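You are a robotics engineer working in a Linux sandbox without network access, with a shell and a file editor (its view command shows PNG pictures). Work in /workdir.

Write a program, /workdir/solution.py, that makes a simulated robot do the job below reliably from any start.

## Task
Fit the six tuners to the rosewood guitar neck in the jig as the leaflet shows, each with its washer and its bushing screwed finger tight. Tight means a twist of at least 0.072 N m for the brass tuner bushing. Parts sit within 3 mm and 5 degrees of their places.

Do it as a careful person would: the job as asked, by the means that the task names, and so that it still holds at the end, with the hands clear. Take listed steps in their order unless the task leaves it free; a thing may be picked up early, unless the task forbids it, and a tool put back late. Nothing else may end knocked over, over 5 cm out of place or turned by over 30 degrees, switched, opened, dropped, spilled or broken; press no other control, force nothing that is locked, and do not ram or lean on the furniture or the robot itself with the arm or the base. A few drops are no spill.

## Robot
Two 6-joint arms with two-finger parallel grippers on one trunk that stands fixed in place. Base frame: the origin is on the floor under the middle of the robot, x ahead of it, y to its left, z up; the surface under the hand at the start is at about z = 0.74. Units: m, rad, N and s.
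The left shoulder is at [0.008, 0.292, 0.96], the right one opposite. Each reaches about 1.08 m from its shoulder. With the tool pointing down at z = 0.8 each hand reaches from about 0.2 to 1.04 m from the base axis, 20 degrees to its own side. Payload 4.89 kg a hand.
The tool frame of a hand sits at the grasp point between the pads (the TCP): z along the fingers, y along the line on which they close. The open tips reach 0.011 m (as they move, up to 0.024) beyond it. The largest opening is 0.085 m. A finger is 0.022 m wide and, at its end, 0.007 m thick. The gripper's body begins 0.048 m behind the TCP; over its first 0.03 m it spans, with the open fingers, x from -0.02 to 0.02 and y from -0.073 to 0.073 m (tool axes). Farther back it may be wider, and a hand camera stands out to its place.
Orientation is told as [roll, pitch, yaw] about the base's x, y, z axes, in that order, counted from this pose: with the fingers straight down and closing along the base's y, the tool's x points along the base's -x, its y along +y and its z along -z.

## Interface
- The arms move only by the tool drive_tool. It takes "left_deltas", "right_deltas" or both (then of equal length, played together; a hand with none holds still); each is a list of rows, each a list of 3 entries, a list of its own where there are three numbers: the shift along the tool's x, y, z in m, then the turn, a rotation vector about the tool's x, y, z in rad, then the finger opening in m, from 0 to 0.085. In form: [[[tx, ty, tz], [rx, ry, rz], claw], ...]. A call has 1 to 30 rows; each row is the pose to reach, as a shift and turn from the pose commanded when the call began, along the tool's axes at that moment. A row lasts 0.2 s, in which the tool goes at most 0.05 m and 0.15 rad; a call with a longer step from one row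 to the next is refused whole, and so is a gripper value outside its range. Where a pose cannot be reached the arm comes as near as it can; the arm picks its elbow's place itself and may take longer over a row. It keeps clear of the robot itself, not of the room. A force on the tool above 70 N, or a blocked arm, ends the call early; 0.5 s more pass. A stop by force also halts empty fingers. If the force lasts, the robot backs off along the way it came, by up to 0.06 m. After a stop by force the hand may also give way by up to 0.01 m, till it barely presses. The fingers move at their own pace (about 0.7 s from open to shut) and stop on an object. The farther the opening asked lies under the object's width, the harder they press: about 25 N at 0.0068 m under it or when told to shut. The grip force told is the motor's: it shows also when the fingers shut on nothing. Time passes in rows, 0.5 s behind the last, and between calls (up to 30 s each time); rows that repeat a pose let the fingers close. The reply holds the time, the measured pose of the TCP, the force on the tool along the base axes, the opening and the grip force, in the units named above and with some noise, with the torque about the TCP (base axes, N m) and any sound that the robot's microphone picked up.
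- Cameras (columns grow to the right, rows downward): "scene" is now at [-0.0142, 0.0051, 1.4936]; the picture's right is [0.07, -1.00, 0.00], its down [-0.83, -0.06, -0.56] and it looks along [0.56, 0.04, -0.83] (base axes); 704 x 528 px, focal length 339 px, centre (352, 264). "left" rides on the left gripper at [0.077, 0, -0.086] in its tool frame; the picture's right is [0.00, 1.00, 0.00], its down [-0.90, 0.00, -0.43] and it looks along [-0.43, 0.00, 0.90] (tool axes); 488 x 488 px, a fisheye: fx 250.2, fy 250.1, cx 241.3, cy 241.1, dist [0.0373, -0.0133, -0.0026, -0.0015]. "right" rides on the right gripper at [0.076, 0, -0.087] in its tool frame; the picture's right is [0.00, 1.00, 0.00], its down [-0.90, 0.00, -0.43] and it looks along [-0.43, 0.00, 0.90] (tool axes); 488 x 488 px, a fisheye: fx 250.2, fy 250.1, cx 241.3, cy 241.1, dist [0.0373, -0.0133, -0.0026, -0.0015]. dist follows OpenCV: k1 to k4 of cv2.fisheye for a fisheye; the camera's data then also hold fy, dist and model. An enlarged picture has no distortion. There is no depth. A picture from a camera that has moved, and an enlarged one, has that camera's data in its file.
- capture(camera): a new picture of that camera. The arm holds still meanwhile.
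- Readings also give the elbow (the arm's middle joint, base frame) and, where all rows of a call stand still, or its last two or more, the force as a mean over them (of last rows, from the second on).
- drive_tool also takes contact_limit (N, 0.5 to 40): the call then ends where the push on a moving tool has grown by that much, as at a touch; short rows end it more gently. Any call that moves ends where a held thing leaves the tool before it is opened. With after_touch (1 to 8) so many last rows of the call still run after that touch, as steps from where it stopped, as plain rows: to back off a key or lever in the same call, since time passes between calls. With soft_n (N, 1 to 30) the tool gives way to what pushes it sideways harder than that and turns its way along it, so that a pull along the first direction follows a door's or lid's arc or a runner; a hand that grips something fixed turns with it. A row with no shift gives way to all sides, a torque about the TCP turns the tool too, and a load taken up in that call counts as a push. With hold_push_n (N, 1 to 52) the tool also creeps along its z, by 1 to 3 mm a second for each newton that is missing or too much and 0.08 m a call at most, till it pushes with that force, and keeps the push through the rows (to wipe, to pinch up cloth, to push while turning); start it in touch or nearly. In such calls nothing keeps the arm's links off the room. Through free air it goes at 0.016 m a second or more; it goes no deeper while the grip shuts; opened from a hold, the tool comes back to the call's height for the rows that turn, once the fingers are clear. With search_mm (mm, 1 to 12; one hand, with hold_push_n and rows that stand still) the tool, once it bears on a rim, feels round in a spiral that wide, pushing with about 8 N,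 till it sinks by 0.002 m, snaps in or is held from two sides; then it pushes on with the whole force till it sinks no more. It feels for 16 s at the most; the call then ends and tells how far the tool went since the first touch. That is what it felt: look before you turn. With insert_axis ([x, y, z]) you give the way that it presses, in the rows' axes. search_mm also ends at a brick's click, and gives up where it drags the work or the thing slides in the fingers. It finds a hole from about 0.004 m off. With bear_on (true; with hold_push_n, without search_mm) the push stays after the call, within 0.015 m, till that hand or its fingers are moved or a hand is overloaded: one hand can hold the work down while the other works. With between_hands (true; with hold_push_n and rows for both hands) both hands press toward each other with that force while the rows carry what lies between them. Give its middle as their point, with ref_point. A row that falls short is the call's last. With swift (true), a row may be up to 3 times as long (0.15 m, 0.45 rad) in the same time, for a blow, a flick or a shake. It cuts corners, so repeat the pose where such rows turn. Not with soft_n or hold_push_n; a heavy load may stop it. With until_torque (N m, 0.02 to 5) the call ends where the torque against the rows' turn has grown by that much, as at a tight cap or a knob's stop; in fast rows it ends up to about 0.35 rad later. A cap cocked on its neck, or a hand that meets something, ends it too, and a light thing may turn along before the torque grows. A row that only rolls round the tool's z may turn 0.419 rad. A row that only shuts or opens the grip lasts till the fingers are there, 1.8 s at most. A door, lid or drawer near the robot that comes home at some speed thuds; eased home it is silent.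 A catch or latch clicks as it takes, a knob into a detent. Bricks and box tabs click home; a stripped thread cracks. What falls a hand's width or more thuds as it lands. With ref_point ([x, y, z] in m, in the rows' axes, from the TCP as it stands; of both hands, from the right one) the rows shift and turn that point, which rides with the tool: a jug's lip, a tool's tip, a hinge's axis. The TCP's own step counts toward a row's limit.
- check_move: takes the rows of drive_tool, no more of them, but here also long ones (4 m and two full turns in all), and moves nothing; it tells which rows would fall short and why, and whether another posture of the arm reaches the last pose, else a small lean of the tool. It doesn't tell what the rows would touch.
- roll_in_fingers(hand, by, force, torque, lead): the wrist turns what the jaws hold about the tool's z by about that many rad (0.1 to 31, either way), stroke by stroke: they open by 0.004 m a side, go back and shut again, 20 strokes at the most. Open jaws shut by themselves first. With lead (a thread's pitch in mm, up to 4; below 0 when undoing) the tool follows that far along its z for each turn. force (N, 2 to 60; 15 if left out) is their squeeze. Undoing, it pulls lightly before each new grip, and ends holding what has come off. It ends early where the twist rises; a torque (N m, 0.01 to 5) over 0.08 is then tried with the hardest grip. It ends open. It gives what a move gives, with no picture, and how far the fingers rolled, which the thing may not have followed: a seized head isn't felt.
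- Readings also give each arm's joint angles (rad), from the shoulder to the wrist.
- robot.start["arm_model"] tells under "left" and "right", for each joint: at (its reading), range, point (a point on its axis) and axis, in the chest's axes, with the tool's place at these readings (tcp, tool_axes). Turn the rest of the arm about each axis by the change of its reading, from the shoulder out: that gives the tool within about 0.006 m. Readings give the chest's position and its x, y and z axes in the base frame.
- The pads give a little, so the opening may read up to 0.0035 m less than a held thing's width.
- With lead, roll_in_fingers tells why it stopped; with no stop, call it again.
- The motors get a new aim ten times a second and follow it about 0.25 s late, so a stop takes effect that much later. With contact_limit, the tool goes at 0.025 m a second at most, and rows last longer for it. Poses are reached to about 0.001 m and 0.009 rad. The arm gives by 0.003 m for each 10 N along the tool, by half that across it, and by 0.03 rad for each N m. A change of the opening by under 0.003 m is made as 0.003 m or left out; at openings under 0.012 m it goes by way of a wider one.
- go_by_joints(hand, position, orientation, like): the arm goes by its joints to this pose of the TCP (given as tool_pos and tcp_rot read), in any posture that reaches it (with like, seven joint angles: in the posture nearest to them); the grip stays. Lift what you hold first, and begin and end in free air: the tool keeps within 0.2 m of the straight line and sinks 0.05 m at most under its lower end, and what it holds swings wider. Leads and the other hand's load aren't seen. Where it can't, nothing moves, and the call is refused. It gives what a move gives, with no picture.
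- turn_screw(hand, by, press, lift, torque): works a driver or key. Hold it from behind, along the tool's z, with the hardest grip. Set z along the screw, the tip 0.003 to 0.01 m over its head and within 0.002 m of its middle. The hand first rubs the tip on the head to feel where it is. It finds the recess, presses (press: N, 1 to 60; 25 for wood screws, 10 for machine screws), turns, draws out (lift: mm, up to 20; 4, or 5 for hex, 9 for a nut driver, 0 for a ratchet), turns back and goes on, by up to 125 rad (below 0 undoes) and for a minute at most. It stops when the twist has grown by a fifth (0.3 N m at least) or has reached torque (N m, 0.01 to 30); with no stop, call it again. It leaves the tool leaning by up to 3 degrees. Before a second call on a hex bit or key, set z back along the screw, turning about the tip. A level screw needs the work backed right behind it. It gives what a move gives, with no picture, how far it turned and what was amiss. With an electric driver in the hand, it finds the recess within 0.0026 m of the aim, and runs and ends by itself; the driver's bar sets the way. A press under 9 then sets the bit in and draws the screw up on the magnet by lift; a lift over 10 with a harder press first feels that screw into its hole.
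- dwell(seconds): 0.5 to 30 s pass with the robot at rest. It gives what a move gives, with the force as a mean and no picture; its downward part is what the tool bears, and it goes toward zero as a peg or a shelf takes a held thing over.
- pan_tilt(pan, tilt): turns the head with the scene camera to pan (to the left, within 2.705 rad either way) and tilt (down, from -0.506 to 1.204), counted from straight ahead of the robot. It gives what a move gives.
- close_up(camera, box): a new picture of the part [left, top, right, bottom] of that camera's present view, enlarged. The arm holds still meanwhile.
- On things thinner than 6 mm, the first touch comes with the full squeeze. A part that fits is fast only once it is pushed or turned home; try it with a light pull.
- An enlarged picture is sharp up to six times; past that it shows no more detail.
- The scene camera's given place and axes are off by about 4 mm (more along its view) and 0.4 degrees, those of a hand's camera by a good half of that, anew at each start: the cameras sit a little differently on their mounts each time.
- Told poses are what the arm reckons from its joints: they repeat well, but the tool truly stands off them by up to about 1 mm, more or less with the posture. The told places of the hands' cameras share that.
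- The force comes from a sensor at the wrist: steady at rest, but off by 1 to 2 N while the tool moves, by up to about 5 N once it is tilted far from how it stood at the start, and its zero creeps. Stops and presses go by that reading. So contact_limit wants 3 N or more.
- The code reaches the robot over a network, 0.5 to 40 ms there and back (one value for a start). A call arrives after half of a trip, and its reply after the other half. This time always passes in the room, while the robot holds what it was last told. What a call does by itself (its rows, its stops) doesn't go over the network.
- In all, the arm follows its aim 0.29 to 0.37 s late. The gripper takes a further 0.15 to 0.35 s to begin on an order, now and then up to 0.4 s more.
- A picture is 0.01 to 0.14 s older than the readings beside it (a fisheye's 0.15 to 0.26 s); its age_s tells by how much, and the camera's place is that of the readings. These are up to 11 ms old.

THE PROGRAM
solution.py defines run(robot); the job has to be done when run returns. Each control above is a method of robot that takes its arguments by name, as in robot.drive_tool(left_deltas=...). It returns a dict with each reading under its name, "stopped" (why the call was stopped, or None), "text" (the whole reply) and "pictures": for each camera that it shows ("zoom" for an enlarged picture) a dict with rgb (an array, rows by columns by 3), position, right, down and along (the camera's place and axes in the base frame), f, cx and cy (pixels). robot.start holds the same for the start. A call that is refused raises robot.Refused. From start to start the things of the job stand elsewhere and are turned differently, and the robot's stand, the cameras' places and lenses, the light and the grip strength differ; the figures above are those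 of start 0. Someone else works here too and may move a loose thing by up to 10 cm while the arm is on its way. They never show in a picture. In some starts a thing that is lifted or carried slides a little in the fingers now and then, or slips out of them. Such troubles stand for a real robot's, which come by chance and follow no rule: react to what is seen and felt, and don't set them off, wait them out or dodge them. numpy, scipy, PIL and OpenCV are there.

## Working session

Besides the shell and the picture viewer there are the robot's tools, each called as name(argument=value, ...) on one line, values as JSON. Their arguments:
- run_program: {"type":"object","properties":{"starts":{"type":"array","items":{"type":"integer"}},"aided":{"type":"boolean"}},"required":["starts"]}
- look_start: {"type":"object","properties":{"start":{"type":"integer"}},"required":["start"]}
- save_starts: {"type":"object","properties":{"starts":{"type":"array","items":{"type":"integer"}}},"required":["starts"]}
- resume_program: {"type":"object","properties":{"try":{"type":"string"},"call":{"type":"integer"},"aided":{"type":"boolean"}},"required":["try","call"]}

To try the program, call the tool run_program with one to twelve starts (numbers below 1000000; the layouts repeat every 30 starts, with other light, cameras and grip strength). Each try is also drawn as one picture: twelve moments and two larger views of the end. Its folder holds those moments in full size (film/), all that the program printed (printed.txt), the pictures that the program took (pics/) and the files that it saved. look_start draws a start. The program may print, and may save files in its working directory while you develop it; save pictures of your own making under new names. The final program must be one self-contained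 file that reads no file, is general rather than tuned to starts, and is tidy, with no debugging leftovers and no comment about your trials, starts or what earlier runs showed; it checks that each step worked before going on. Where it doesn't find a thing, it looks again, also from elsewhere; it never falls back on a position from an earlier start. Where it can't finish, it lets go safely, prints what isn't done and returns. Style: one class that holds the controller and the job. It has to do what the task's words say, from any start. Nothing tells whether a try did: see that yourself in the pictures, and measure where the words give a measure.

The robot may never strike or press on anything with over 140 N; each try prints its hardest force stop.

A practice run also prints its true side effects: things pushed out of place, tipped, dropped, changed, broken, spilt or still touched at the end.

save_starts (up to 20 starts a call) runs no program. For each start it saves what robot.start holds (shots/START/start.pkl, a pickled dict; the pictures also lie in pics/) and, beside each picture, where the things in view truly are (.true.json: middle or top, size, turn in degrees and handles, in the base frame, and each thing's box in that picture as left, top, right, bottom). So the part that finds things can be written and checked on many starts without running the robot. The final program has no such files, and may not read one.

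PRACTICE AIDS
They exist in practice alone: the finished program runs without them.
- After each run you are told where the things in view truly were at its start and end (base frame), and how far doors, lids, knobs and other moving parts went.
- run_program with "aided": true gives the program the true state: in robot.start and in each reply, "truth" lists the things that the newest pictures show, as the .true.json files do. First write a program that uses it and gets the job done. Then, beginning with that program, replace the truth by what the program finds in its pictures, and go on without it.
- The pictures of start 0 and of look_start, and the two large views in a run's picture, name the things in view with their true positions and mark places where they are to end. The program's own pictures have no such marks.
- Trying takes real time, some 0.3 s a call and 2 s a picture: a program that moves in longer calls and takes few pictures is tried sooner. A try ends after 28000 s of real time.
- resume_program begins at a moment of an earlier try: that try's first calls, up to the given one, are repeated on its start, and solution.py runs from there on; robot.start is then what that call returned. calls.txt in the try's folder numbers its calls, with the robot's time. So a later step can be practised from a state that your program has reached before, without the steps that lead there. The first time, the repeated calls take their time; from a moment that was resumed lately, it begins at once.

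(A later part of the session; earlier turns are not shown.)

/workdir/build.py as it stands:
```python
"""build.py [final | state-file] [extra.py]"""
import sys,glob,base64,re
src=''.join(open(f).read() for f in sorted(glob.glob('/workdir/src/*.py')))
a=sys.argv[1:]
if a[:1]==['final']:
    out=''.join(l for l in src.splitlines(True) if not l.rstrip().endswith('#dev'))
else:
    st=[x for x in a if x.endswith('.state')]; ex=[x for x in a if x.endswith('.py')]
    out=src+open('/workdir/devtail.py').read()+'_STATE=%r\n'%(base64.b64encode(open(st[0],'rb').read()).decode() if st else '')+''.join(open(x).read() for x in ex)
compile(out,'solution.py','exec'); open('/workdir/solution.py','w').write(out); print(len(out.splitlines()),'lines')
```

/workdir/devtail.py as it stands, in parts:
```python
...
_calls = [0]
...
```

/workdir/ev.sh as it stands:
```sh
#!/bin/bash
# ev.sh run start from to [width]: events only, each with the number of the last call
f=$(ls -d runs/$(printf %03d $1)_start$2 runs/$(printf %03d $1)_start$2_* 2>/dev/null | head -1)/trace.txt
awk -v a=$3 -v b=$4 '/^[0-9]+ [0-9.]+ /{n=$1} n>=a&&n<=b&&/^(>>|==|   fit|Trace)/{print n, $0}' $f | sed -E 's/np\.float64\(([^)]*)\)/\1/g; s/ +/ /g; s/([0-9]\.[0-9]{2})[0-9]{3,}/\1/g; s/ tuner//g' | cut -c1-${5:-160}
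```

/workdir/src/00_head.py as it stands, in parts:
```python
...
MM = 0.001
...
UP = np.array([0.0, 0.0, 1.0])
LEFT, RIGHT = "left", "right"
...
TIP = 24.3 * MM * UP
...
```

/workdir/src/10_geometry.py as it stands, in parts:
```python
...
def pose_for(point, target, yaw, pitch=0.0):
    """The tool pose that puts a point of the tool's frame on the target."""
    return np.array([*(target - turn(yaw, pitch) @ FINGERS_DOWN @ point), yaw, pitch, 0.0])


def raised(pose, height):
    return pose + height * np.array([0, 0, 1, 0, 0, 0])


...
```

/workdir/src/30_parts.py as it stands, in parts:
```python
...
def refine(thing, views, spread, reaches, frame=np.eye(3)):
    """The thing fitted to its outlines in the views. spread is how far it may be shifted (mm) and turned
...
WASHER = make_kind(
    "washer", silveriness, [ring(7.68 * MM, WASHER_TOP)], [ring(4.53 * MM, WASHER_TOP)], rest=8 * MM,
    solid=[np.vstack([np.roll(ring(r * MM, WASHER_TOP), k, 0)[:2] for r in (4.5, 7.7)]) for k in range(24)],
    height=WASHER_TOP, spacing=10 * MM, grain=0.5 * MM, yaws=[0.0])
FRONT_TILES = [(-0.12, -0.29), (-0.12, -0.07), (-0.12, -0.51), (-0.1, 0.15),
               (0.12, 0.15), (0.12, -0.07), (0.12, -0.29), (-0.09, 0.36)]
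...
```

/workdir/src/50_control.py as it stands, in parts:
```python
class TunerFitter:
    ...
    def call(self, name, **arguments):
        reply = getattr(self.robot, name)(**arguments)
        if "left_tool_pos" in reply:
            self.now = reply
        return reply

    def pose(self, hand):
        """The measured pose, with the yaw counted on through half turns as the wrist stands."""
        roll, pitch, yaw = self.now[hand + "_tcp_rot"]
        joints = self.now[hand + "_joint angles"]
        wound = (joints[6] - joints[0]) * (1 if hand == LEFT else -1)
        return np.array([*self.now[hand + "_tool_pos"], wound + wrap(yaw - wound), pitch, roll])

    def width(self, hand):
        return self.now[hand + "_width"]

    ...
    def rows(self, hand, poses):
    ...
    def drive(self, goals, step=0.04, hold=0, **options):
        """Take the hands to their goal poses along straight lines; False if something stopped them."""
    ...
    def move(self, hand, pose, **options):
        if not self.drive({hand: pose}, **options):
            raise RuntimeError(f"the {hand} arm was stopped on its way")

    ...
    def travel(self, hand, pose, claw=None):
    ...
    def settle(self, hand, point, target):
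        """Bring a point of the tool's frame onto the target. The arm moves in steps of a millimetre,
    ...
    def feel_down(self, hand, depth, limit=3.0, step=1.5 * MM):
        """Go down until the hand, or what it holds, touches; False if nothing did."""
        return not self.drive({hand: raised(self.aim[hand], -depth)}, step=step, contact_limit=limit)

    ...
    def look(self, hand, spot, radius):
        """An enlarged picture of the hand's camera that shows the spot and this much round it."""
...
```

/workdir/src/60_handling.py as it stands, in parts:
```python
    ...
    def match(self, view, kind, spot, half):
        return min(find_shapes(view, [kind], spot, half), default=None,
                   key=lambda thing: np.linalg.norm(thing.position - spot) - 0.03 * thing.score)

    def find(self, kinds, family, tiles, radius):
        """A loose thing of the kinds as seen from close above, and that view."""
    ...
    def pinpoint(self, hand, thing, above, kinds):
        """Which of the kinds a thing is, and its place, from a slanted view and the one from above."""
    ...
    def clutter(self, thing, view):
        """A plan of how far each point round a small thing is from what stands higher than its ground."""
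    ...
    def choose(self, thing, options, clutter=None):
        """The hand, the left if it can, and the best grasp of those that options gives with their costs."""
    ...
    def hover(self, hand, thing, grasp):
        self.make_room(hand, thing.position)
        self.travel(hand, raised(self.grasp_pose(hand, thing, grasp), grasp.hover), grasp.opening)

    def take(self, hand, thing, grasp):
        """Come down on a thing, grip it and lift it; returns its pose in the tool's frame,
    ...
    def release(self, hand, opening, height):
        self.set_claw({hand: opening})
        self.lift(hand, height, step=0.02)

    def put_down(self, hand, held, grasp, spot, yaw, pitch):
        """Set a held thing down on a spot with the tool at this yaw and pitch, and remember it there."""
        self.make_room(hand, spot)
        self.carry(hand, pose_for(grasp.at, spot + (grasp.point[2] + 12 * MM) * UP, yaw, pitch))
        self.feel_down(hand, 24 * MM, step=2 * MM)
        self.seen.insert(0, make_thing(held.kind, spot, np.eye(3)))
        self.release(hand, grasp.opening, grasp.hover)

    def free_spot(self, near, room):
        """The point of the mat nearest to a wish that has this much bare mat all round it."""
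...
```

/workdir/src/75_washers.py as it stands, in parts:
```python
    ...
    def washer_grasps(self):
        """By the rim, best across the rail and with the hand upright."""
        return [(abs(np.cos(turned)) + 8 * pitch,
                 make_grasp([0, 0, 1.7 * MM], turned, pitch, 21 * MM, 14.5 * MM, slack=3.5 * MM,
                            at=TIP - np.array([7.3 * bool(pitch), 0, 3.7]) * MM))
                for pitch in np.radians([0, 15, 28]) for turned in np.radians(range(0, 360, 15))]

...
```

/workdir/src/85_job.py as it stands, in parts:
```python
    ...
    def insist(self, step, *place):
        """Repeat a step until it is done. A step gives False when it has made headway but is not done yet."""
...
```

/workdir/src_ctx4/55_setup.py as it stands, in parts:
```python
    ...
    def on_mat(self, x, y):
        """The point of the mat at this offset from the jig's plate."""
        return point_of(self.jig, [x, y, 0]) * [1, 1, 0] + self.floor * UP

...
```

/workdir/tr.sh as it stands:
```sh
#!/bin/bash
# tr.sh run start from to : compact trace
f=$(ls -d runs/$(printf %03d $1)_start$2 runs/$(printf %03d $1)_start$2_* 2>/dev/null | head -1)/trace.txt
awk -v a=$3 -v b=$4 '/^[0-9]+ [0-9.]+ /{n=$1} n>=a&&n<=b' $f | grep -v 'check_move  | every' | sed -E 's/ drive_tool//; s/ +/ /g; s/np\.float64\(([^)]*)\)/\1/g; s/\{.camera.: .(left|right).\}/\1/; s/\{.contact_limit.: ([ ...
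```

run_program(starts=[0,13,20,6,27,2], aided=true)

```text
start 0: the program ran to its end; ended at 311 s after 267 calls; force stops 0; side effects: none; picture: runs/030_start0/film.png
truly, at the start (base frame, m): rosewood guitar neck middle [0.614, -0.071, 0.783], turned -90.0 degrees; bass side tuner middle [0.599, 0.339, 0.768], turned -39.0 degrees; tuner washer middle [0.394, -0.05, 0.758], turned -90.0 degrees; bass side tuner middle [0.4, 0.371, 0.768], turned -179.0 degrees; tuner washer middle [0.394, -0.094, 0.758], turned -90.0 degrees; bass side tuner middle [0.408, 0.252, 0.768], turned 21.0 degrees; tuner washer middle [0.394, -0.138, 0.758], turned -90.0 degrees; treble side tuner middle [0.346, 0.239, 0.768], turned -103.0 degrees; tuner washer middle [0.394, -0.182, 0.758], turned -90.0 degrees; treble side tuner middle [0.346, 0.345, 0.768], turned 105.0 degrees; tuner washer middle [0.394, -0.226, 0.758], turned -90.0 degrees; treble side tuner middle [0.347, 0.396, 0.768], turned -92.0 degrees; tuner washer middle [0.394, -0.27, 0.758], turned -90.0 degrees; brass tuner bushing middle [0.394, 0.18, 0.755], turned 171.0 degrees; brass tuner bushing middle [0.421, -0.08, 0.755], turned 1.0 degrees; brass tuner bushing middle [0.372, 0.068, 0.755], turned -153.0 degrees
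truly, at the end (base frame, m): rosewood guitar neck middle [0.614, -0.071, 0.783], turned -90.0 degrees; bass side tuner middle [0.599, 0.339, 0.768], turned -40.0 degrees; tuner washer middle [0.441, 0.274, 0.75], turned -180.0 degrees; bass side tuner middle [0.401, 0.371, 0.768], turned -179.0 degrees; tuner washer middle [0.394, -0.094, 0.758], turned -90.0 degrees; bass side tuner middle [0.408, 0.252, 0.768], turned 21.0 degrees; tuner washer middle [0.394, -0.138, 0.758], turned -90.0 degrees; treble side tuner middle [0.346, 0.239, 0.768], turned -103.0 degrees; tuner washer middle [0.394, -0.182, 0.758], turned -90.0 degrees; treble side tuner middle [0.346, 0.345, 0.768], turned 105.0 degrees; tuner washer middle [0.394, -0.226, 0.758], turned -90.0 degrees; treble side tuner middle [0.347, 0.396, 0.768], turned -92.0 degrees; tuner washer middle [0.394, -0.27, 0.758], turned -90.0 degrees; brass tuner bushing middle [0.394, 0.18, 0.755], turned 171.0 degrees; brass tuner bushing middle [0.421, -0.08, 0.755], turned 1.0 degrees; brass tuner bushing middle [0.373, 0.068, 0.755], turned -153.0 degrees
0 15 [88] 1.4 [14.8  0.   1.8  0.1] [14.8  0.1] [0.75]
0 14.3 [104] 0.6 [14.8  0.1  0.7  0.1] [14.8  0.1] [0.75]
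0 13.5 [118] 0.6 [14.   0.5  1.   0.1] [13.7  0.1] [0.75]
0 12.5 [137] 1.1 [12.9  0.4  2.9  1.5] [12.9  0. ] [0.75]
1.5 15 [152] 3.4 [15.7  1.5  6.8 -0.2] [14.8  0.1] [0.75]
1.5 14.3 [167] 2.9 [14.3  0.6  5.8  0.2] [14.   0.1] [0.75]
1.5 13.5 [182] 3.4 [14.3  1.2  3.6  0.1] [14.   0.1] [0.75]
1.5 12.5 [203] 3.1 [12.9  0.   0.7  1.7] [12.9  0. ] [0.75]
4 15 [217] 12.8 [14.   3.2 13.4  0.2] [16.  0.] [0.75]
4 14.3 [232] 11.9 [14.   5.8 12.8  0.3] [14.3  0. ] [0.75]
4 13.5 [248] 11.7 [14.3  1.4 11.9 -0.2] [13.7  0. ] [0.75]
4 12.5 [263] 11.5 [14.   5.3 13.   0.3] [11.2  0. ] [0.75]

start 13: the program ran to its end; ended at 301 s after 261 calls; force stops 0; side effects: none; picture: runs/030_start13/film.png
truly, at the start (base frame, m): rosewood guitar neck middle [0.564, -0.021, 0.783], turned -90.0 degrees; bass side tuner middle [0.301, 0.366, 0.768], turned -81.0 degrees; tuner washer middle [0.344, 0.0, 0.758], turned -90.0 degrees; bass side tuner middle [0.567, 0.327, 0.768], turned -17.0 degrees; tuner washer middle [0.344, -0.044, 0.758], turned -90.0 degrees; bass side tuner middle [0.31, 0.437, 0.768], turned 83.0 degrees; tuner washer middle [0.344, -0.088, 0.758], turned -90.0 degrees; treble side tuner middle [0.554, 0.448, 0.768], turned -19.0 degrees; tuner washer middle [0.344, -0.132, 0.758], turned -90.0 degrees; treble side tuner middle [0.395, 0.386, 0.768], turned -106.0 degrees; tuner washer middle [0.344, -0.176, 0.758], turned -90.0 degrees; treble side tuner middle [0.301, 0.304, 0.768], turned 82.0 degrees; tuner washer middle [0.344, -0.22, 0.758], turned -90.0 degrees; brass tuner bushing middle [0.262, -0.074, 0.746], turned -93.0 degrees; brass tuner bushing middle [0.281, -0.02, 0.755], turned -82.0 degrees; brass tuner bushing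 middle [0.303, 0.102, 0.755], turned 112.0 degrees
truly, at the end (base frame, m): rosewood guitar neck middle [0.564, -0.021, 0.783], turned -90.0 degrees; bass side tuner middle [0.301, 0.366, 0.768], turned -81.0 degrees; tuner washer middle [0.389, 0.323, 0.75], turned 178.0 degrees; bass side tuner middle [0.568, 0.327, 0.768], turned -17.0 degrees; tuner washer middle [0.344, -0.044, 0.758], turned -90.0 degrees; bass side tuner middle [0.31, 0.437, 0.768], turned 83.0 degrees; tuner washer middle [0.344, -0.088, 0.758], turned -90.0 degrees; treble side tuner middle [0.554, 0.448, 0.768], turned -19.0 degrees; tuner washer middle [0.344, -0.132, 0.758], turned -90.0 degrees; treble side tuner middle [0.395, 0.386, 0.768], turned -106.0 degrees; tuner washer middle [0.344, -0.176, 0.758], turned -90.0 degrees; treble side tuner middle [0.301, 0.304, 0.768], turned 82.0 degrees; tuner washer middle [0.344, -0.22, 0.758], turned -90.0 degrees; brass tuner bushing middle [0.262, -0.074, 0.746], turned -93.0 degrees; brass tuner bushing middle [0.282, -0.02, 0.755], turned -83.0 degrees; brass tuner bushing middle [0.303, 0.102, 0.755], turned 112.0 degrees
0 15 [91] 0.5 [14.5  0.   0.5  0.1] [14.5  0. ] [0.75]
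0 14.3 [109] 0.4 [14.5  0.   0.7  0.1] [14.5  0.1] [0.75]
0 13.5 [127] 0.3 [14.   1.2  1.2  0.3] [13.5  0. ] [0.75]
0 12.5 [140] 0.2 [13.2  2.3  3.   0.8] [12.5  0. ] [0.75]
1.5 15 [154] 3.6 [14.   6.7  6.4  0.2] [16.  0.] [0.75]
1.5 14.3 [171] 3.3 [14.   9.1  6.2  0.4] [11.5  0.2] [0.75]
1.5 13.5 [185] 3.2 [14.   1.7  6.5  0.2] [13.5  0.1] [0.75]
1.5 12.5 [199] 3.3 [12.7  0.1  0.1  0.9] [12.7  0.1] [0.75]
4 15 [215] 12.0 [14.   5.3 12.4  0.3] [15.2  0.9] [0.75]
4 14.3 [229] 12.7 [14.   8.9 13.1  0.2] [14.5  1. ] [0.75]
4 13.5 [243] 12.3 [13.5 17.1 13.   0.2] [13.5  0.1] [0.75]
4 12.5 [257] 12.0 [13.5  4.4 13.4  0.5] [12.  0.] [0.75]

start 20: the program ran to its end; ended at 313 s after 265 calls; force stops 0; side effects: none; picture: runs/030_start20/film.png
truly, at the start (base frame, m): rosewood guitar neck middle [0.514, -0.021, 0.783], turned -90.0 degrees; bass side tuner middle [0.515, 0.382, 0.768], turned 14.0 degrees; tuner washer middle [0.294, 0.0, 0.758], turned -90.0 degrees; bass side tuner middle [0.278, 0.407, 0.768], turned 140.0 degrees; tuner washer middle [0.294, -0.044, 0.758], turned -90.0 degrees; bass side tuner middle [0.254, 0.345, 0.768], turned 97.0 degrees; tuner washer middle [0.294, -0.088, 0.758], turned -90.0 degrees; treble side tuner middle [0.379, 0.375, 0.768], turned 144.0 degrees; tuner washer middle [0.294, -0.132, 0.758], turned -90.0 degrees; treble side tuner middle [0.366, 0.446, 0.768], turned -30.0 degrees; tuner washer middle [0.294, -0.176, 0.758], turned -90.0 degrees; treble side tuner middle [0.313, 0.339, 0.768], turned 32.0 degrees; tuner washer middle [0.294, -0.22, 0.758], turned -90.0 degrees; brass tuner bushing middle [0.215, -0.046, 0.745], turned 173.0 degrees; brass tuner bushing middle [0.206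, -0.109, 0.746], turned 151.0 degrees; brass tuner bushing middle [0.273, -0.287, 0.755], turned -4.0 degrees
truly, at the end (base frame, m): rosewood guitar neck middle [0.514, -0.021, 0.783], turned -90.0 degrees; bass side tuner middle [0.515, 0.382, 0.768], turned 14.0 degrees; tuner washer middle [0.294, 0.0, 0.758], turned -90.0 degrees; bass side tuner middle [0.278, 0.407, 0.768], turned 140.0 degrees; tuner washer middle [0.294, -0.044, 0.758], turned -90.0 degrees; bass side tuner middle [0.254, 0.345, 0.768], turned 97.0 degrees; tuner washer middle [0.373, 0.318, 0.75], turned -180.0 degrees; treble side tuner middle [0.379, 0.375, 0.768], turned 144.0 degrees; tuner washer middle [0.294, -0.132, 0.758], turned -90.0 degrees; treble side tuner middle [0.366, 0.446, 0.768], turned -30.0 degrees; tuner washer middle [0.294, -0.176, 0.758], turned -90.0 degrees; treble side tuner middle [0.313, 0.339, 0.768], turned 32.0 degrees; tuner washer middle [0.294, -0.22, 0.758], turned -90.0 degrees; brass tuner bushing middle [0.273, -0.287, 0.755], turned -4.0 degrees; brass tuner bushing middle [0.476, -0.142, 0.755], turned -140.0 degrees; green parts board middle [0.392, 0.04, 0.757], turned -90.0 degrees
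0 15 [90] 0.2 [14.7  0.1  0.5  0.2] [14.7  0.1] [0.75]
0 14.3 [105] 0.7 [14.7  0.   0.4  0.2] [14.7  0. ] [0.75]
0 13.5 [121] 0.5 [14.1  0.2  0.6  0.1] [14.1  0.2] [0.75]
0 12.5 [135] 0.6 [13.6  0.6  1.2  0.3] [12.8  0.1] [0.75]
1.5 15 [149] 2.7 [16.   0.1  5.   0.3] [16.   0.2] [0.75]
1.5 14.3 [165] 6.7 [14.1  9.4  6.9  0.3] [14.4  0.1] [0.75]
1.5 13.5 [182] 3.3 [14.1  1.7  7.1  0.3] [14.1  1. ] [0.76]
1.5 12.5 [197] 2.8 [12.8  0.1  1.5  1.3] [12.8  0. ] [0.75]
4 15 [214] 10.9 [14.1  4.7 12.7  0.2] [16.   0.2] [0.75]
4 14.3 [229] 11.3 [14.7  1.9 12.6  0.2] [14.1  0. ] [0.75]
4 13.5 [244] 12.0 [14.1  4.4 12.6  0.5] [14.4  0. ] [0.75]
4 12.5 [261] 11.5 [14.1  1.8 11.8  0.4] [14.1  1.5] [0.757]

start 6: the program ran to its end; ended at 239 s after 235 calls; force stops 0; side effects: none; picture: runs/030_start6/film.png
truly, at the start (base frame, m): rosewood guitar neck middle [0.714, -0.021, 0.783], turned -90.0 degrees; bass side tuner middle [0.571, 0.381, 0.768], turned -41.0 degrees; tuner washer middle [0.494, 0.0, 0.758], turned -90.0 degrees; bass side tuner middle [0.693, 0.343, 0.768], turned -41.0 degrees; tuner washer middle [0.494, -0.044, 0.758], turned -90.0 degrees; bass side tuner middle [0.453, 0.41, 0.768], turned 135.0 degrees; tuner washer middle [0.494, -0.088, 0.758], turned -90.0 degrees; treble side tuner middle [0.634, 0.437, 0.768], turned -90.0 degrees; tuner washer middle [0.494, -0.132, 0.758], turned -90.0 degrees; treble side tuner middle [0.457, 0.316, 0.768], turned -38.0 degrees; tuner washer middle [0.494, -0.176, 0.758], turned -90.0 degrees; treble side tuner middle [0.705, 0.445, 0.768], turned -72.0 degrees; tuner washer middle [0.494, -0.22, 0.758], turned -90.0 degrees; brass tuner bushing middle [0.459, 0.265, 0.755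], turned 178.0 degrees; brass tuner bushing middle [0.429, -0.007, 0.755], turned -12.0 degrees; brass tuner bushing middle [0.427, 0.047, 0.755], turned 73.0 degrees
truly, at the end (base frame, m): rosewood guitar neck middle [0.714, -0.021, 0.783], turned -90.0 degrees; bass side tuner middle [0.444, 0.121, 0.76], turned 171.0 degrees; tuner washer middle [0.494, 0.0, 0.758], turned -90.0 degrees; bass side tuner middle [0.471, 0.057, 0.768], turned -41.0 degrees; tuner washer middle [0.483, -0.075, 0.75], turned -178.0 degrees; bass side tuner middle [0.485, 0.215, 0.768], turned 134.0 degrees; tuner washer middle [0.494, -0.088, 0.758], turned -90.0 degrees; treble side tuner middle [0.553, 0.39, 0.76], turned 59.0 degrees; tuner washer middle [0.494, -0.132, 0.758], turned -90.0 degrees; treble side tuner middle [0.645, 0.404, 0.768], turned -33.0 degrees; tuner washer middle [0.494, -0.176, 0.758], turned -90.0 degrees; treble side tuner middle [0.486, -0.056, 0.77], turned -98.0 degrees; tuner washer middle [0.494, -0.22, 0.758], turned -90.0 degrees; brass tuner bushing middle [0.459, 0.265, 0.755], turned 178.0 degrees; brass tuner bushing middle [0.429, -0.007, 0.755], turned -12.0 degrees; brass tuner bushing middle [0.427, 0.047, 0.755], turned 75.0 degrees
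drop 0.045 [76] [([8.0, -38.0, 19.0], 0)]
drop 0.08 [101] [([-33.0, -42.0, 11.0], 90)]
drop 0.045 [153] [([-6.0, -16.0, 19.0], 0)]
drop 0.08 [178] [([9.0, -39.0, 21.0], 6)]
drop 0.045 [204] [([16.0, -13.0, 11.0], 90), ([-80.0, -87.0, 19.0], 0)]
drop 0.08 [235] [([-84.0, -13.0, 11.0], 90), ([8.0, 1.0, 19.0], 0)]

start 27: the program ran to its end; ended at 229 s after 216 calls; force stops 0; side effects: none; picture: runs/030_start27/film.png
truly, at the start (base frame, m): rosewood guitar neck middle [0.714, -0.021, 0.783], turned -90.0 degrees; bass side tuner middle [0.578, 0.384, 0.768], turned 43.0 degrees; tuner washer middle [0.494, 0.0, 0.758], turned -90.0 degrees; bass side tuner middle [0.67, 0.448, 0.768], turned 147.0 degrees; tuner washer middle [0.494, -0.044, 0.758], turned -90.0 degrees; bass side tuner middle [0.463, 0.419, 0.768], turned -145.0 degrees; tuner washer middle [0.494, -0.088, 0.758], turned -90.0 degrees; treble side tuner middle [0.434, 0.36, 0.768], turned 172.0 degrees; tuner washer middle [0.494, -0.132, 0.758], turned -90.0 degrees; treble side tuner middle [0.661, 0.378, 0.768], turned 14.0 degrees; tuner washer middle [0.494, -0.176, 0.758], turned -90.0 degrees; treble side tuner middle [0.731, 0.391, 0.768], turned -81.0 degrees; tuner washer middle [0.494, -0.22, 0.758], turned -90.0 degrees; brass tuner bushing middle [0.489, 0.058, 0.755], turned -12.0 degrees; brass tuner bushing middle [0.461, 0.16, 0.755], turned 13.0 degrees; brass tuner bushing middle [0.427, 0.215, 0.755], turned -167.0 degrees
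truly, at the end (base frame, m): rosewood guitar neck middle [0.714, -0.021, 0.783], turned -90.0 degrees; bass side tuner middle [0.456, 0.139, 0.768], turned 38.0 degrees; tuner washer middle [0.494, 0.0, 0.758], turned -90.0 degrees; bass side tuner middle [0.67, 0.448, 0.768], turned 147.0 degrees; tuner washer middle [0.494, -0.044, 0.758], turned -90.0 degrees; bass side tuner middle [0.493, 0.096, 0.76], turned 79.0 degrees; tuner washer middle [0.494, -0.088, 0.758], turned -90.0 degrees; treble side tuner middle [0.476, -0.032, 0.768], turned 178.0 degrees; tuner washer middle [0.494, -0.132, 0.758], turned -90.0 degrees; treble side tuner middle [0.635, 0.396, 0.768], turned 14.0 degrees; tuner washer middle [0.494, -0.176, 0.758], turned -90.0 degrees; treble side tuner middle [0.548, 0.377, 0.768], turned -80.0 degrees; tuner washer middle [0.494, -0.22, 0.758], turned -90.0 degrees; brass tuner bushing middle [0.489, 0.058, 0.755], turned -12.0 degrees; brass tuner bushing middle [0.461, 0.16, 0.755], turned 13.0 degrees; brass tuner bushing middle [0.427, 0.215, 0.755], turned -167.0 degrees
drop 0.045 [76] [([-7.0, -14.0, 19.0], 0)]
drop 0.08 [102] [([-21.0, -24.0, 19.0], 103)]
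drop 0.045 [132] [([16.0, 23.0, 11.0], 90)]
drop 0.08 [157] [([-2.0, -15.0, 19.0], 0)]
drop 0.045 [191] [([11.0, -26.0, 19.0], 0)]
drop 0.08 [216] [([-2.0, -8.0, 19.0], 0), ([-89.0, -27.0, 19.0], 0)]

start 2: the program ran to its end; ended at 248 s after 225 calls; force stops 0; side effects: none; picture: runs/030_start2/film.png
truly, at the start (base frame, m): rosewood guitar neck middle [0.814, -0.021, 0.783], turned -90.0 degrees; bass side tuner middle [0.533, 0.289, 0.768], turned 145.0 degrees; tuner washer middle [0.594, 0.0, 0.758], turned -90.0 degrees; bass side tuner middle [0.545, 0.434, 0.768], turned -46.0 degrees; tuner washer middle [0.594, -0.044, 0.758], turned -90.0 degrees; bass side tuner middle [0.609, 0.319, 0.768], turned 29.0 degrees; tuner washer middle [0.594, -0.088, 0.758], turned -90.0 degrees; treble side tuner middle [0.674, 0.443, 0.768], turned 81.0 degrees; tuner washer middle [0.594, -0.132, 0.758], turned -90.0 degrees; treble side tuner middle [0.83, 0.33, 0.768], turned 37.0 degrees; tuner washer middle [0.594, -0.176, 0.758], turned -90.0 degrees; treble side tuner middle [0.828, 0.429, 0.768], turned -158.0 degrees; tuner washer middle [0.594, -0.22, 0.758], turned -90.0 degrees; brass tuner bushing middle [0.611, 0.266, 0.755], turned -32.0 degrees; brass tuner bushing middle [0.522, 0.137, 0.755], turned -157.0 degrees; brass tuner bushing middle [0.53, 0.048, 0.755], turned -9.0 degrees
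truly, at the end (base frame, m): rosewood guitar neck middle [0.814, -0.021, 0.783], turned -90.0 degrees; bass side tuner middle [0.583, 0.054, 0.768], turned 142.0 degrees; tuner washer middle [0.594, 0.0, 0.758], turned -90.0 degrees; bass side tuner middle [0.599, 0.359, 0.768], turned -31.0 degrees; tuner washer middle [0.594, -0.044, 0.758], turned -90.0 degrees; bass side tuner middle [0.586, 0.215, 0.768], turned 29.0 degrees; tuner washer middle [0.594, -0.088, 0.758], turned -90.0 degrees; treble side tuner middle [0.629, 0.372, 0.768], turned 7.0 degrees; tuner washer middle [0.594, -0.132, 0.758], turned -90.0 degrees; treble side tuner middle [0.83, 0.33, 0.768], turned 37.0 degrees; tuner washer middle [0.594, -0.176, 0.758], turned -90.0 degrees; treble side tuner middle [0.828, 0.429, 0.768], turned -158.0 degrees; tuner washer middle [0.594, -0.22, 0.758], turned -90.0 degrees; brass tuner bushing middle [0.611, 0.266, 0.755], turned -32.0 degrees; brass tuner bushing middle [0.522, 0.137, 0.755], turned -157.0 degrees; brass tuner bushing middle [0.53, 0.048, 0.755], turned -9.0 degrees
drop 0.045 [77] [([9.0, -38.0, 19.0], 0)]
fail 1 [88] LookupError('the bass tuner has moved')
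drop 0.045 [119] [([6.0, -19.0, 19.0], 0)]
fail 3 [140] RuntimeError('the left arm was stopped on its way')
drop 0.045 [197] [([-38.0, -44.0, 19.0], 0), ([-8.0, -31.0, 19.0], 0)]
fail 5 [220] LookupError('something is in the way of the treble tuner')
```

```bash
cd /workdir; ./ev.sh 30 2 78 90; ./tr.sh 30 2 134 142 200 | grep -v '^T\|check_move\| fit'; ./ev.sh 30 2 200 225; ./tr.sh 30 2 216 222 200 | grep -v '^T\|check_move\| fit'; ./ev.sh 29 27 86 101;  ./ev.sh 29 6 250 265
```

```text
82 fit 0082_7 [-1.26 0.29 0. -0. 0. 63.9 0. 0. ] [0.85]
82 fit 0082_8 [ 0.63 -0.14 0. -0. 0. -44.33 0. 0. ] [0.3]
82 >> close [('bass', 0.85), ('treble', 0.3)]
82 >> grasps left [(0.0, 0, 0, 0), (7.0, 0, 0, 0), (7.0, 30, 0, 0), (7.0, 60, 0, 0)]
88 >> fits []
134 149.4 l [ 685.1 440.7 778.8 2983. 0. 4. ] w19.9 g40.7 F[0.2, -0.1, 0.3] M[0.02, 0.02, 0.0] 
135 150.6 l [ 685.1 440.7 778.8 2983. 0. 4. ] w19.9 g40.8 F[0.3, -0.3, 0.5] M[0.04, 0.05, 0.01] 
136 152.2 l [ 685.2 440.8 818.4 2983. 0. 4. ] w19.9 g40.9 F[-0.2, 0.0, -0.4] M[0.01, -0.02, -0.01] 
139 153.2 l [ 684.8 440.9 858.7 2983. 0. 4. ] w19.9 g40.6 F[0.6, 0.1, -0.3] M[-0.01, 0.09, -0.01] 
140 155.1 l [ 636.4 232.5 858.1 2976. 2. 5. ] w19.9 g41.3 F[0.3, 0.4, -0.5] M[-0.04, 0.06, -0.01] | left hand out of reach, approached as far as the arm can: row 6 (row 6: joint 6 at its end (1 is at 
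141 155.9 l [ 636.1 233. 859.1 2976. 2. 5. ] w19.9 g40.7 F[0.0, 0.2, -0.3] M[-0.01, 0.02, 0.0] 
142 158.7 l [ 685.4 440.9 859.3 2976. 2. -2. ] w19.9 g40.5 F[0.2, -0.7, 0.1] M[0.09, 0.01, -0.01] 
202 fit 0202_21 [ 1.56 1.63 0. -0. 0. 39.2 0. 0. ] [0.14]
202 fit 0202_22 [ -0.32 -0.97 0. 0. -0. -21.5 0. 0. ] [0.19]
202 >> close [('bass', 0.14), ('treble', 0.19)]
207 >> seen [('bass', [0.579, 0.223, 0.749], 0.89), ('treble', [0.629, 0.361, 0.749], 0.85), ('bass', [0.603, 0.369, 0.749], 0.85), ('treble', [0.592, 0.345, 0.
212 fit 0212_23 [ 0.02 -0.37 0. 0. 0. -31.28 0. 0. ] [0.34]
212 fit 0212_24 [ -0.68 0.4 0. 0. -0. -56.51 0. 0. ] [1.]
212 >> close [('bass', 0.34), ('treble', 1.0)]
212 >> grasps left [(0.0, 180, 0, 0), (7.0, 0, 0, 0), (7.0, 30, 0, 0), (7.0, 60, 0, 0)]
218 fit 0218_25 [-0.37 -0.49 0.24 -0. 0. -3.06 -0.13 0.44] [0.99 0.99]
218 >> fits [('treble', 0.1, 0.99)]
218 fit 0218_26 [-0. 0. -0. -0. 0. -0.52 0. 0. ] [0.98]
216 231.4 l [ 629.5 362.1 858.8 1688. 2. -2. ] w25.6 g0.0 F[0.2, -0.2, -0.1] M[0.03, 0.03, -0.02] 
217 233.0 l [ 628.7 362. 818.8 1686. 2. -2. ] w25.6 g0.0 F[-0.2, -0.1, 0.3] M[0.02, -0.02, 0.01] 
218 233.0 close_up left
219 233.9 l [ 628.7 362. 818.9 1686. 2. -2. ] w25.6 g0.0 F[-0.1, -0.6, 0.4] M[0.09, -0.01, 0.0] 
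220 237.3 CL3.0 l [ 629.4 360.9 783.7 1686. 0. 0. ] w26.0 g0.3 F[-0.2, -0.2, 1.1] M[0.03, 0.0, 0.0] | TOUCH
221 238.8 l [ 629. 361.3 858.8 1686. 2. -2. ] w25.6 g0.0 F[-0.4, -0.1, -0.5] M[0.01, -0.06, -0.01] 
222 241.4 l [ 685.2 440.4 858.9 2983. -3. 4. ] w25.6 g0.1 F[-0.1, -0.4, 0.3] M[0.05, -0.03, -0.02] 
90 fit 0090_7 [ 0.54 0.21 0. 0. 0. -62.4 0. 0. ] [0.98]
90 fit 0090_8 [ 0.12 1.06 0. -0. 0. -32.08 0. 0. ] [0.27]
90 >> close [('bass', 0.98), ('treble', 0.27)]
90 >> grasps left [(0.0, 0, 0, 0), (7.0, 0, 0, 0), (7.0, 30, 0, 0), (7.0, 60, 0, 0)]
96 fit 0096_9 [ 0.4 0.31 -0.66 -0. -0. 13.83 -0.24 0.08] [0.92 0.84]
96 >> fits [('bass', 0.7, 0.84)]
96 fit 0096_10 [ 0.09 -0.02 0. 0. 0. -1.76 0. 0. ] [0.96]
251 >> seen [('bass', [0.607, 0.318, 0.749], 0.9), ('treble', [0.523, 0.487, 0.749], 0.84), ('treble', [0.583, 0.328, 0.749], 0.61), ('bass', [0.545, 0.473, 0.7
256 fit 0256_25 [-0.58 -0.28 -0. 0. 0. 16.95 0. 0. ] [0.25]
256 fit 0256_26 [ -0.52 0.56 -0. 0. 0. -15.53 0. 0. ] [0.56]
256 >> close [('bass', 0.25), ('treble', 0.56)]
256 >> grasps left [(0.0, 180, 0, 0), (7.0, 0, 0, 0), (7.0, 30, 0, 0), (7.0, 60, 0, 0)]
262 fit 0262_27 [ 0.47 -1.2 -3.12 -0. -0. 33.35 0.25 -0.01] [0.77 0.59]
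262 >> fits [('treble', -7.5, 0.59)]
262 fit 0262_28 [-0.06 0.13 -0. 0. -0. -1.27 0. 0. ] [0.66]
```

```bash
cd /workdir; cat > x.py <<'E'
def flat(job):
    rng = np.random.default_rng(int(job.pose(RIGHT)[0] * 1e4))
    washer, above = job.find([WASHER], [WASHER], FRONT_TILES, 0.04)
    spot = job.free_spot(job.on_mat(-0.0, 0.13), 0.035)
    washer.axes = job.jig.axes
    hand, grasp = job.choose(washer, job.washer_grasps(), job.clutter(washer, above))
    job.hover(hand, washer, grasp)
    held = job.take(hand, job.pinpoint(hand, washer, above, [WASHER]), grasp)
    job.put_down(hand, held, grasp, spot, 0, 0)
    pos = spot
    f = open('flat.txt', 'w')
    job.travel(hand, pose_for(TIP, pos + 0.012 * UP, 0), 21 * MM)
    held = True
    for n in range(45):
        mode = rng.choice(['A', 'A', 'B', 'C'])
        press = rng.choice([0.7, 1.5, 3, 6]); w = rng.choice([14.0, 13.6, 13.2, 12.8]); pre = rng.choice([18, 21])
        if n % 15 == 14: mode, press, w = 'A', 9, 0
        if held:
            job.claw[hand] = 26 * MM; job.move(hand, pose_for(TIP, pos + 0.025 * UP, 0), hold=3)
            v = job.look(hand, pos, 0.03); t = job.match(v, WASHER, pos, 0.02)
            if t is None: print('lost'); return
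            pos = refine(t, [v], (2, 2, 0, 0, 0, 0), (2, 1, 0.5)).position
        job.claw[hand] = (w if mode == 'B' else pre) * MM
        job.move(hand, pose_for(TIP, pos + 0.004 * UP, 0), hold=4)
        if mode == 'B':
            job.settle(hand, TIP, pos + 0.004 * UP)
            job.drive({hand: raised(job.aim[hand], -(4 + press) * MM)}, step=MM, hold=2)
        else:
            job.drive({hand: raised(job.aim[hand], pos[2] - job.pose(hand)[2] + TIP[2] - press * MM)}, step=1.5 * MM, hold=2)
        z0, f0 = job.pose(hand)[2], job.now['left_wrist_force'][2]
        job.claw[hand] = w * MM
        a = (0, 0, 0)
        if mode == 'C':
            here = job.aim[hand]; path = [here] * 3 + [raised(here, k * 2 * MM) for k in range(1, 9)]
            job.call('drive_tool', left_deltas=job.rows(hand, path)); job.aim[hand] = path[-1]
        else:
            if mode == 'A': job.drive({hand: job.aim[hand]})
            a = (job.width(hand) * 1000, job.now['left_finger_force'], job.now['left_wrist_force'][2])
            job.drive({hand: raised(job.aim[hand], 0.012 + press * MM)}, step=0.002)
        b = (job.width(hand) * 1000, job.now['left_finger_force'])
        job.call('dwell', seconds=4)
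        c = (job.width(hand) * 1000, job.now['left_finger_force'])
        job.look(hand, pos, 0.02)
        tz = [t['centre'] for t in job.now.get('truth', []) if 'washer' in t['name'] and np.linalg.norm(t['centre'] - pos) < .03]
        up = bool(tz) and tz[0][2] > 0.753
        print(mode, press, w, pre, int(up), _calls[0], f0, *np.round(a, 1), *np.round(b, 1), *np.round(c, 1), file=f, flush=True)
        held = up or not tz or np.linalg.norm((tz[0] - pos)[:2]) > 1.2 * MM
        if up: job.feel_down(hand, 0.010, step=2 * MM); job.release(hand, 21 * MM, 0.01)
        job.aim[hand] = (job.aim[hand] + job.pose(hand)) / 2
def _MAIN(job):
    job.insist(job.find_jig); job.insist(job.calibrate_left)
    flat(job)
E
python3 build.py x.py
```

```text
1478 lines
```

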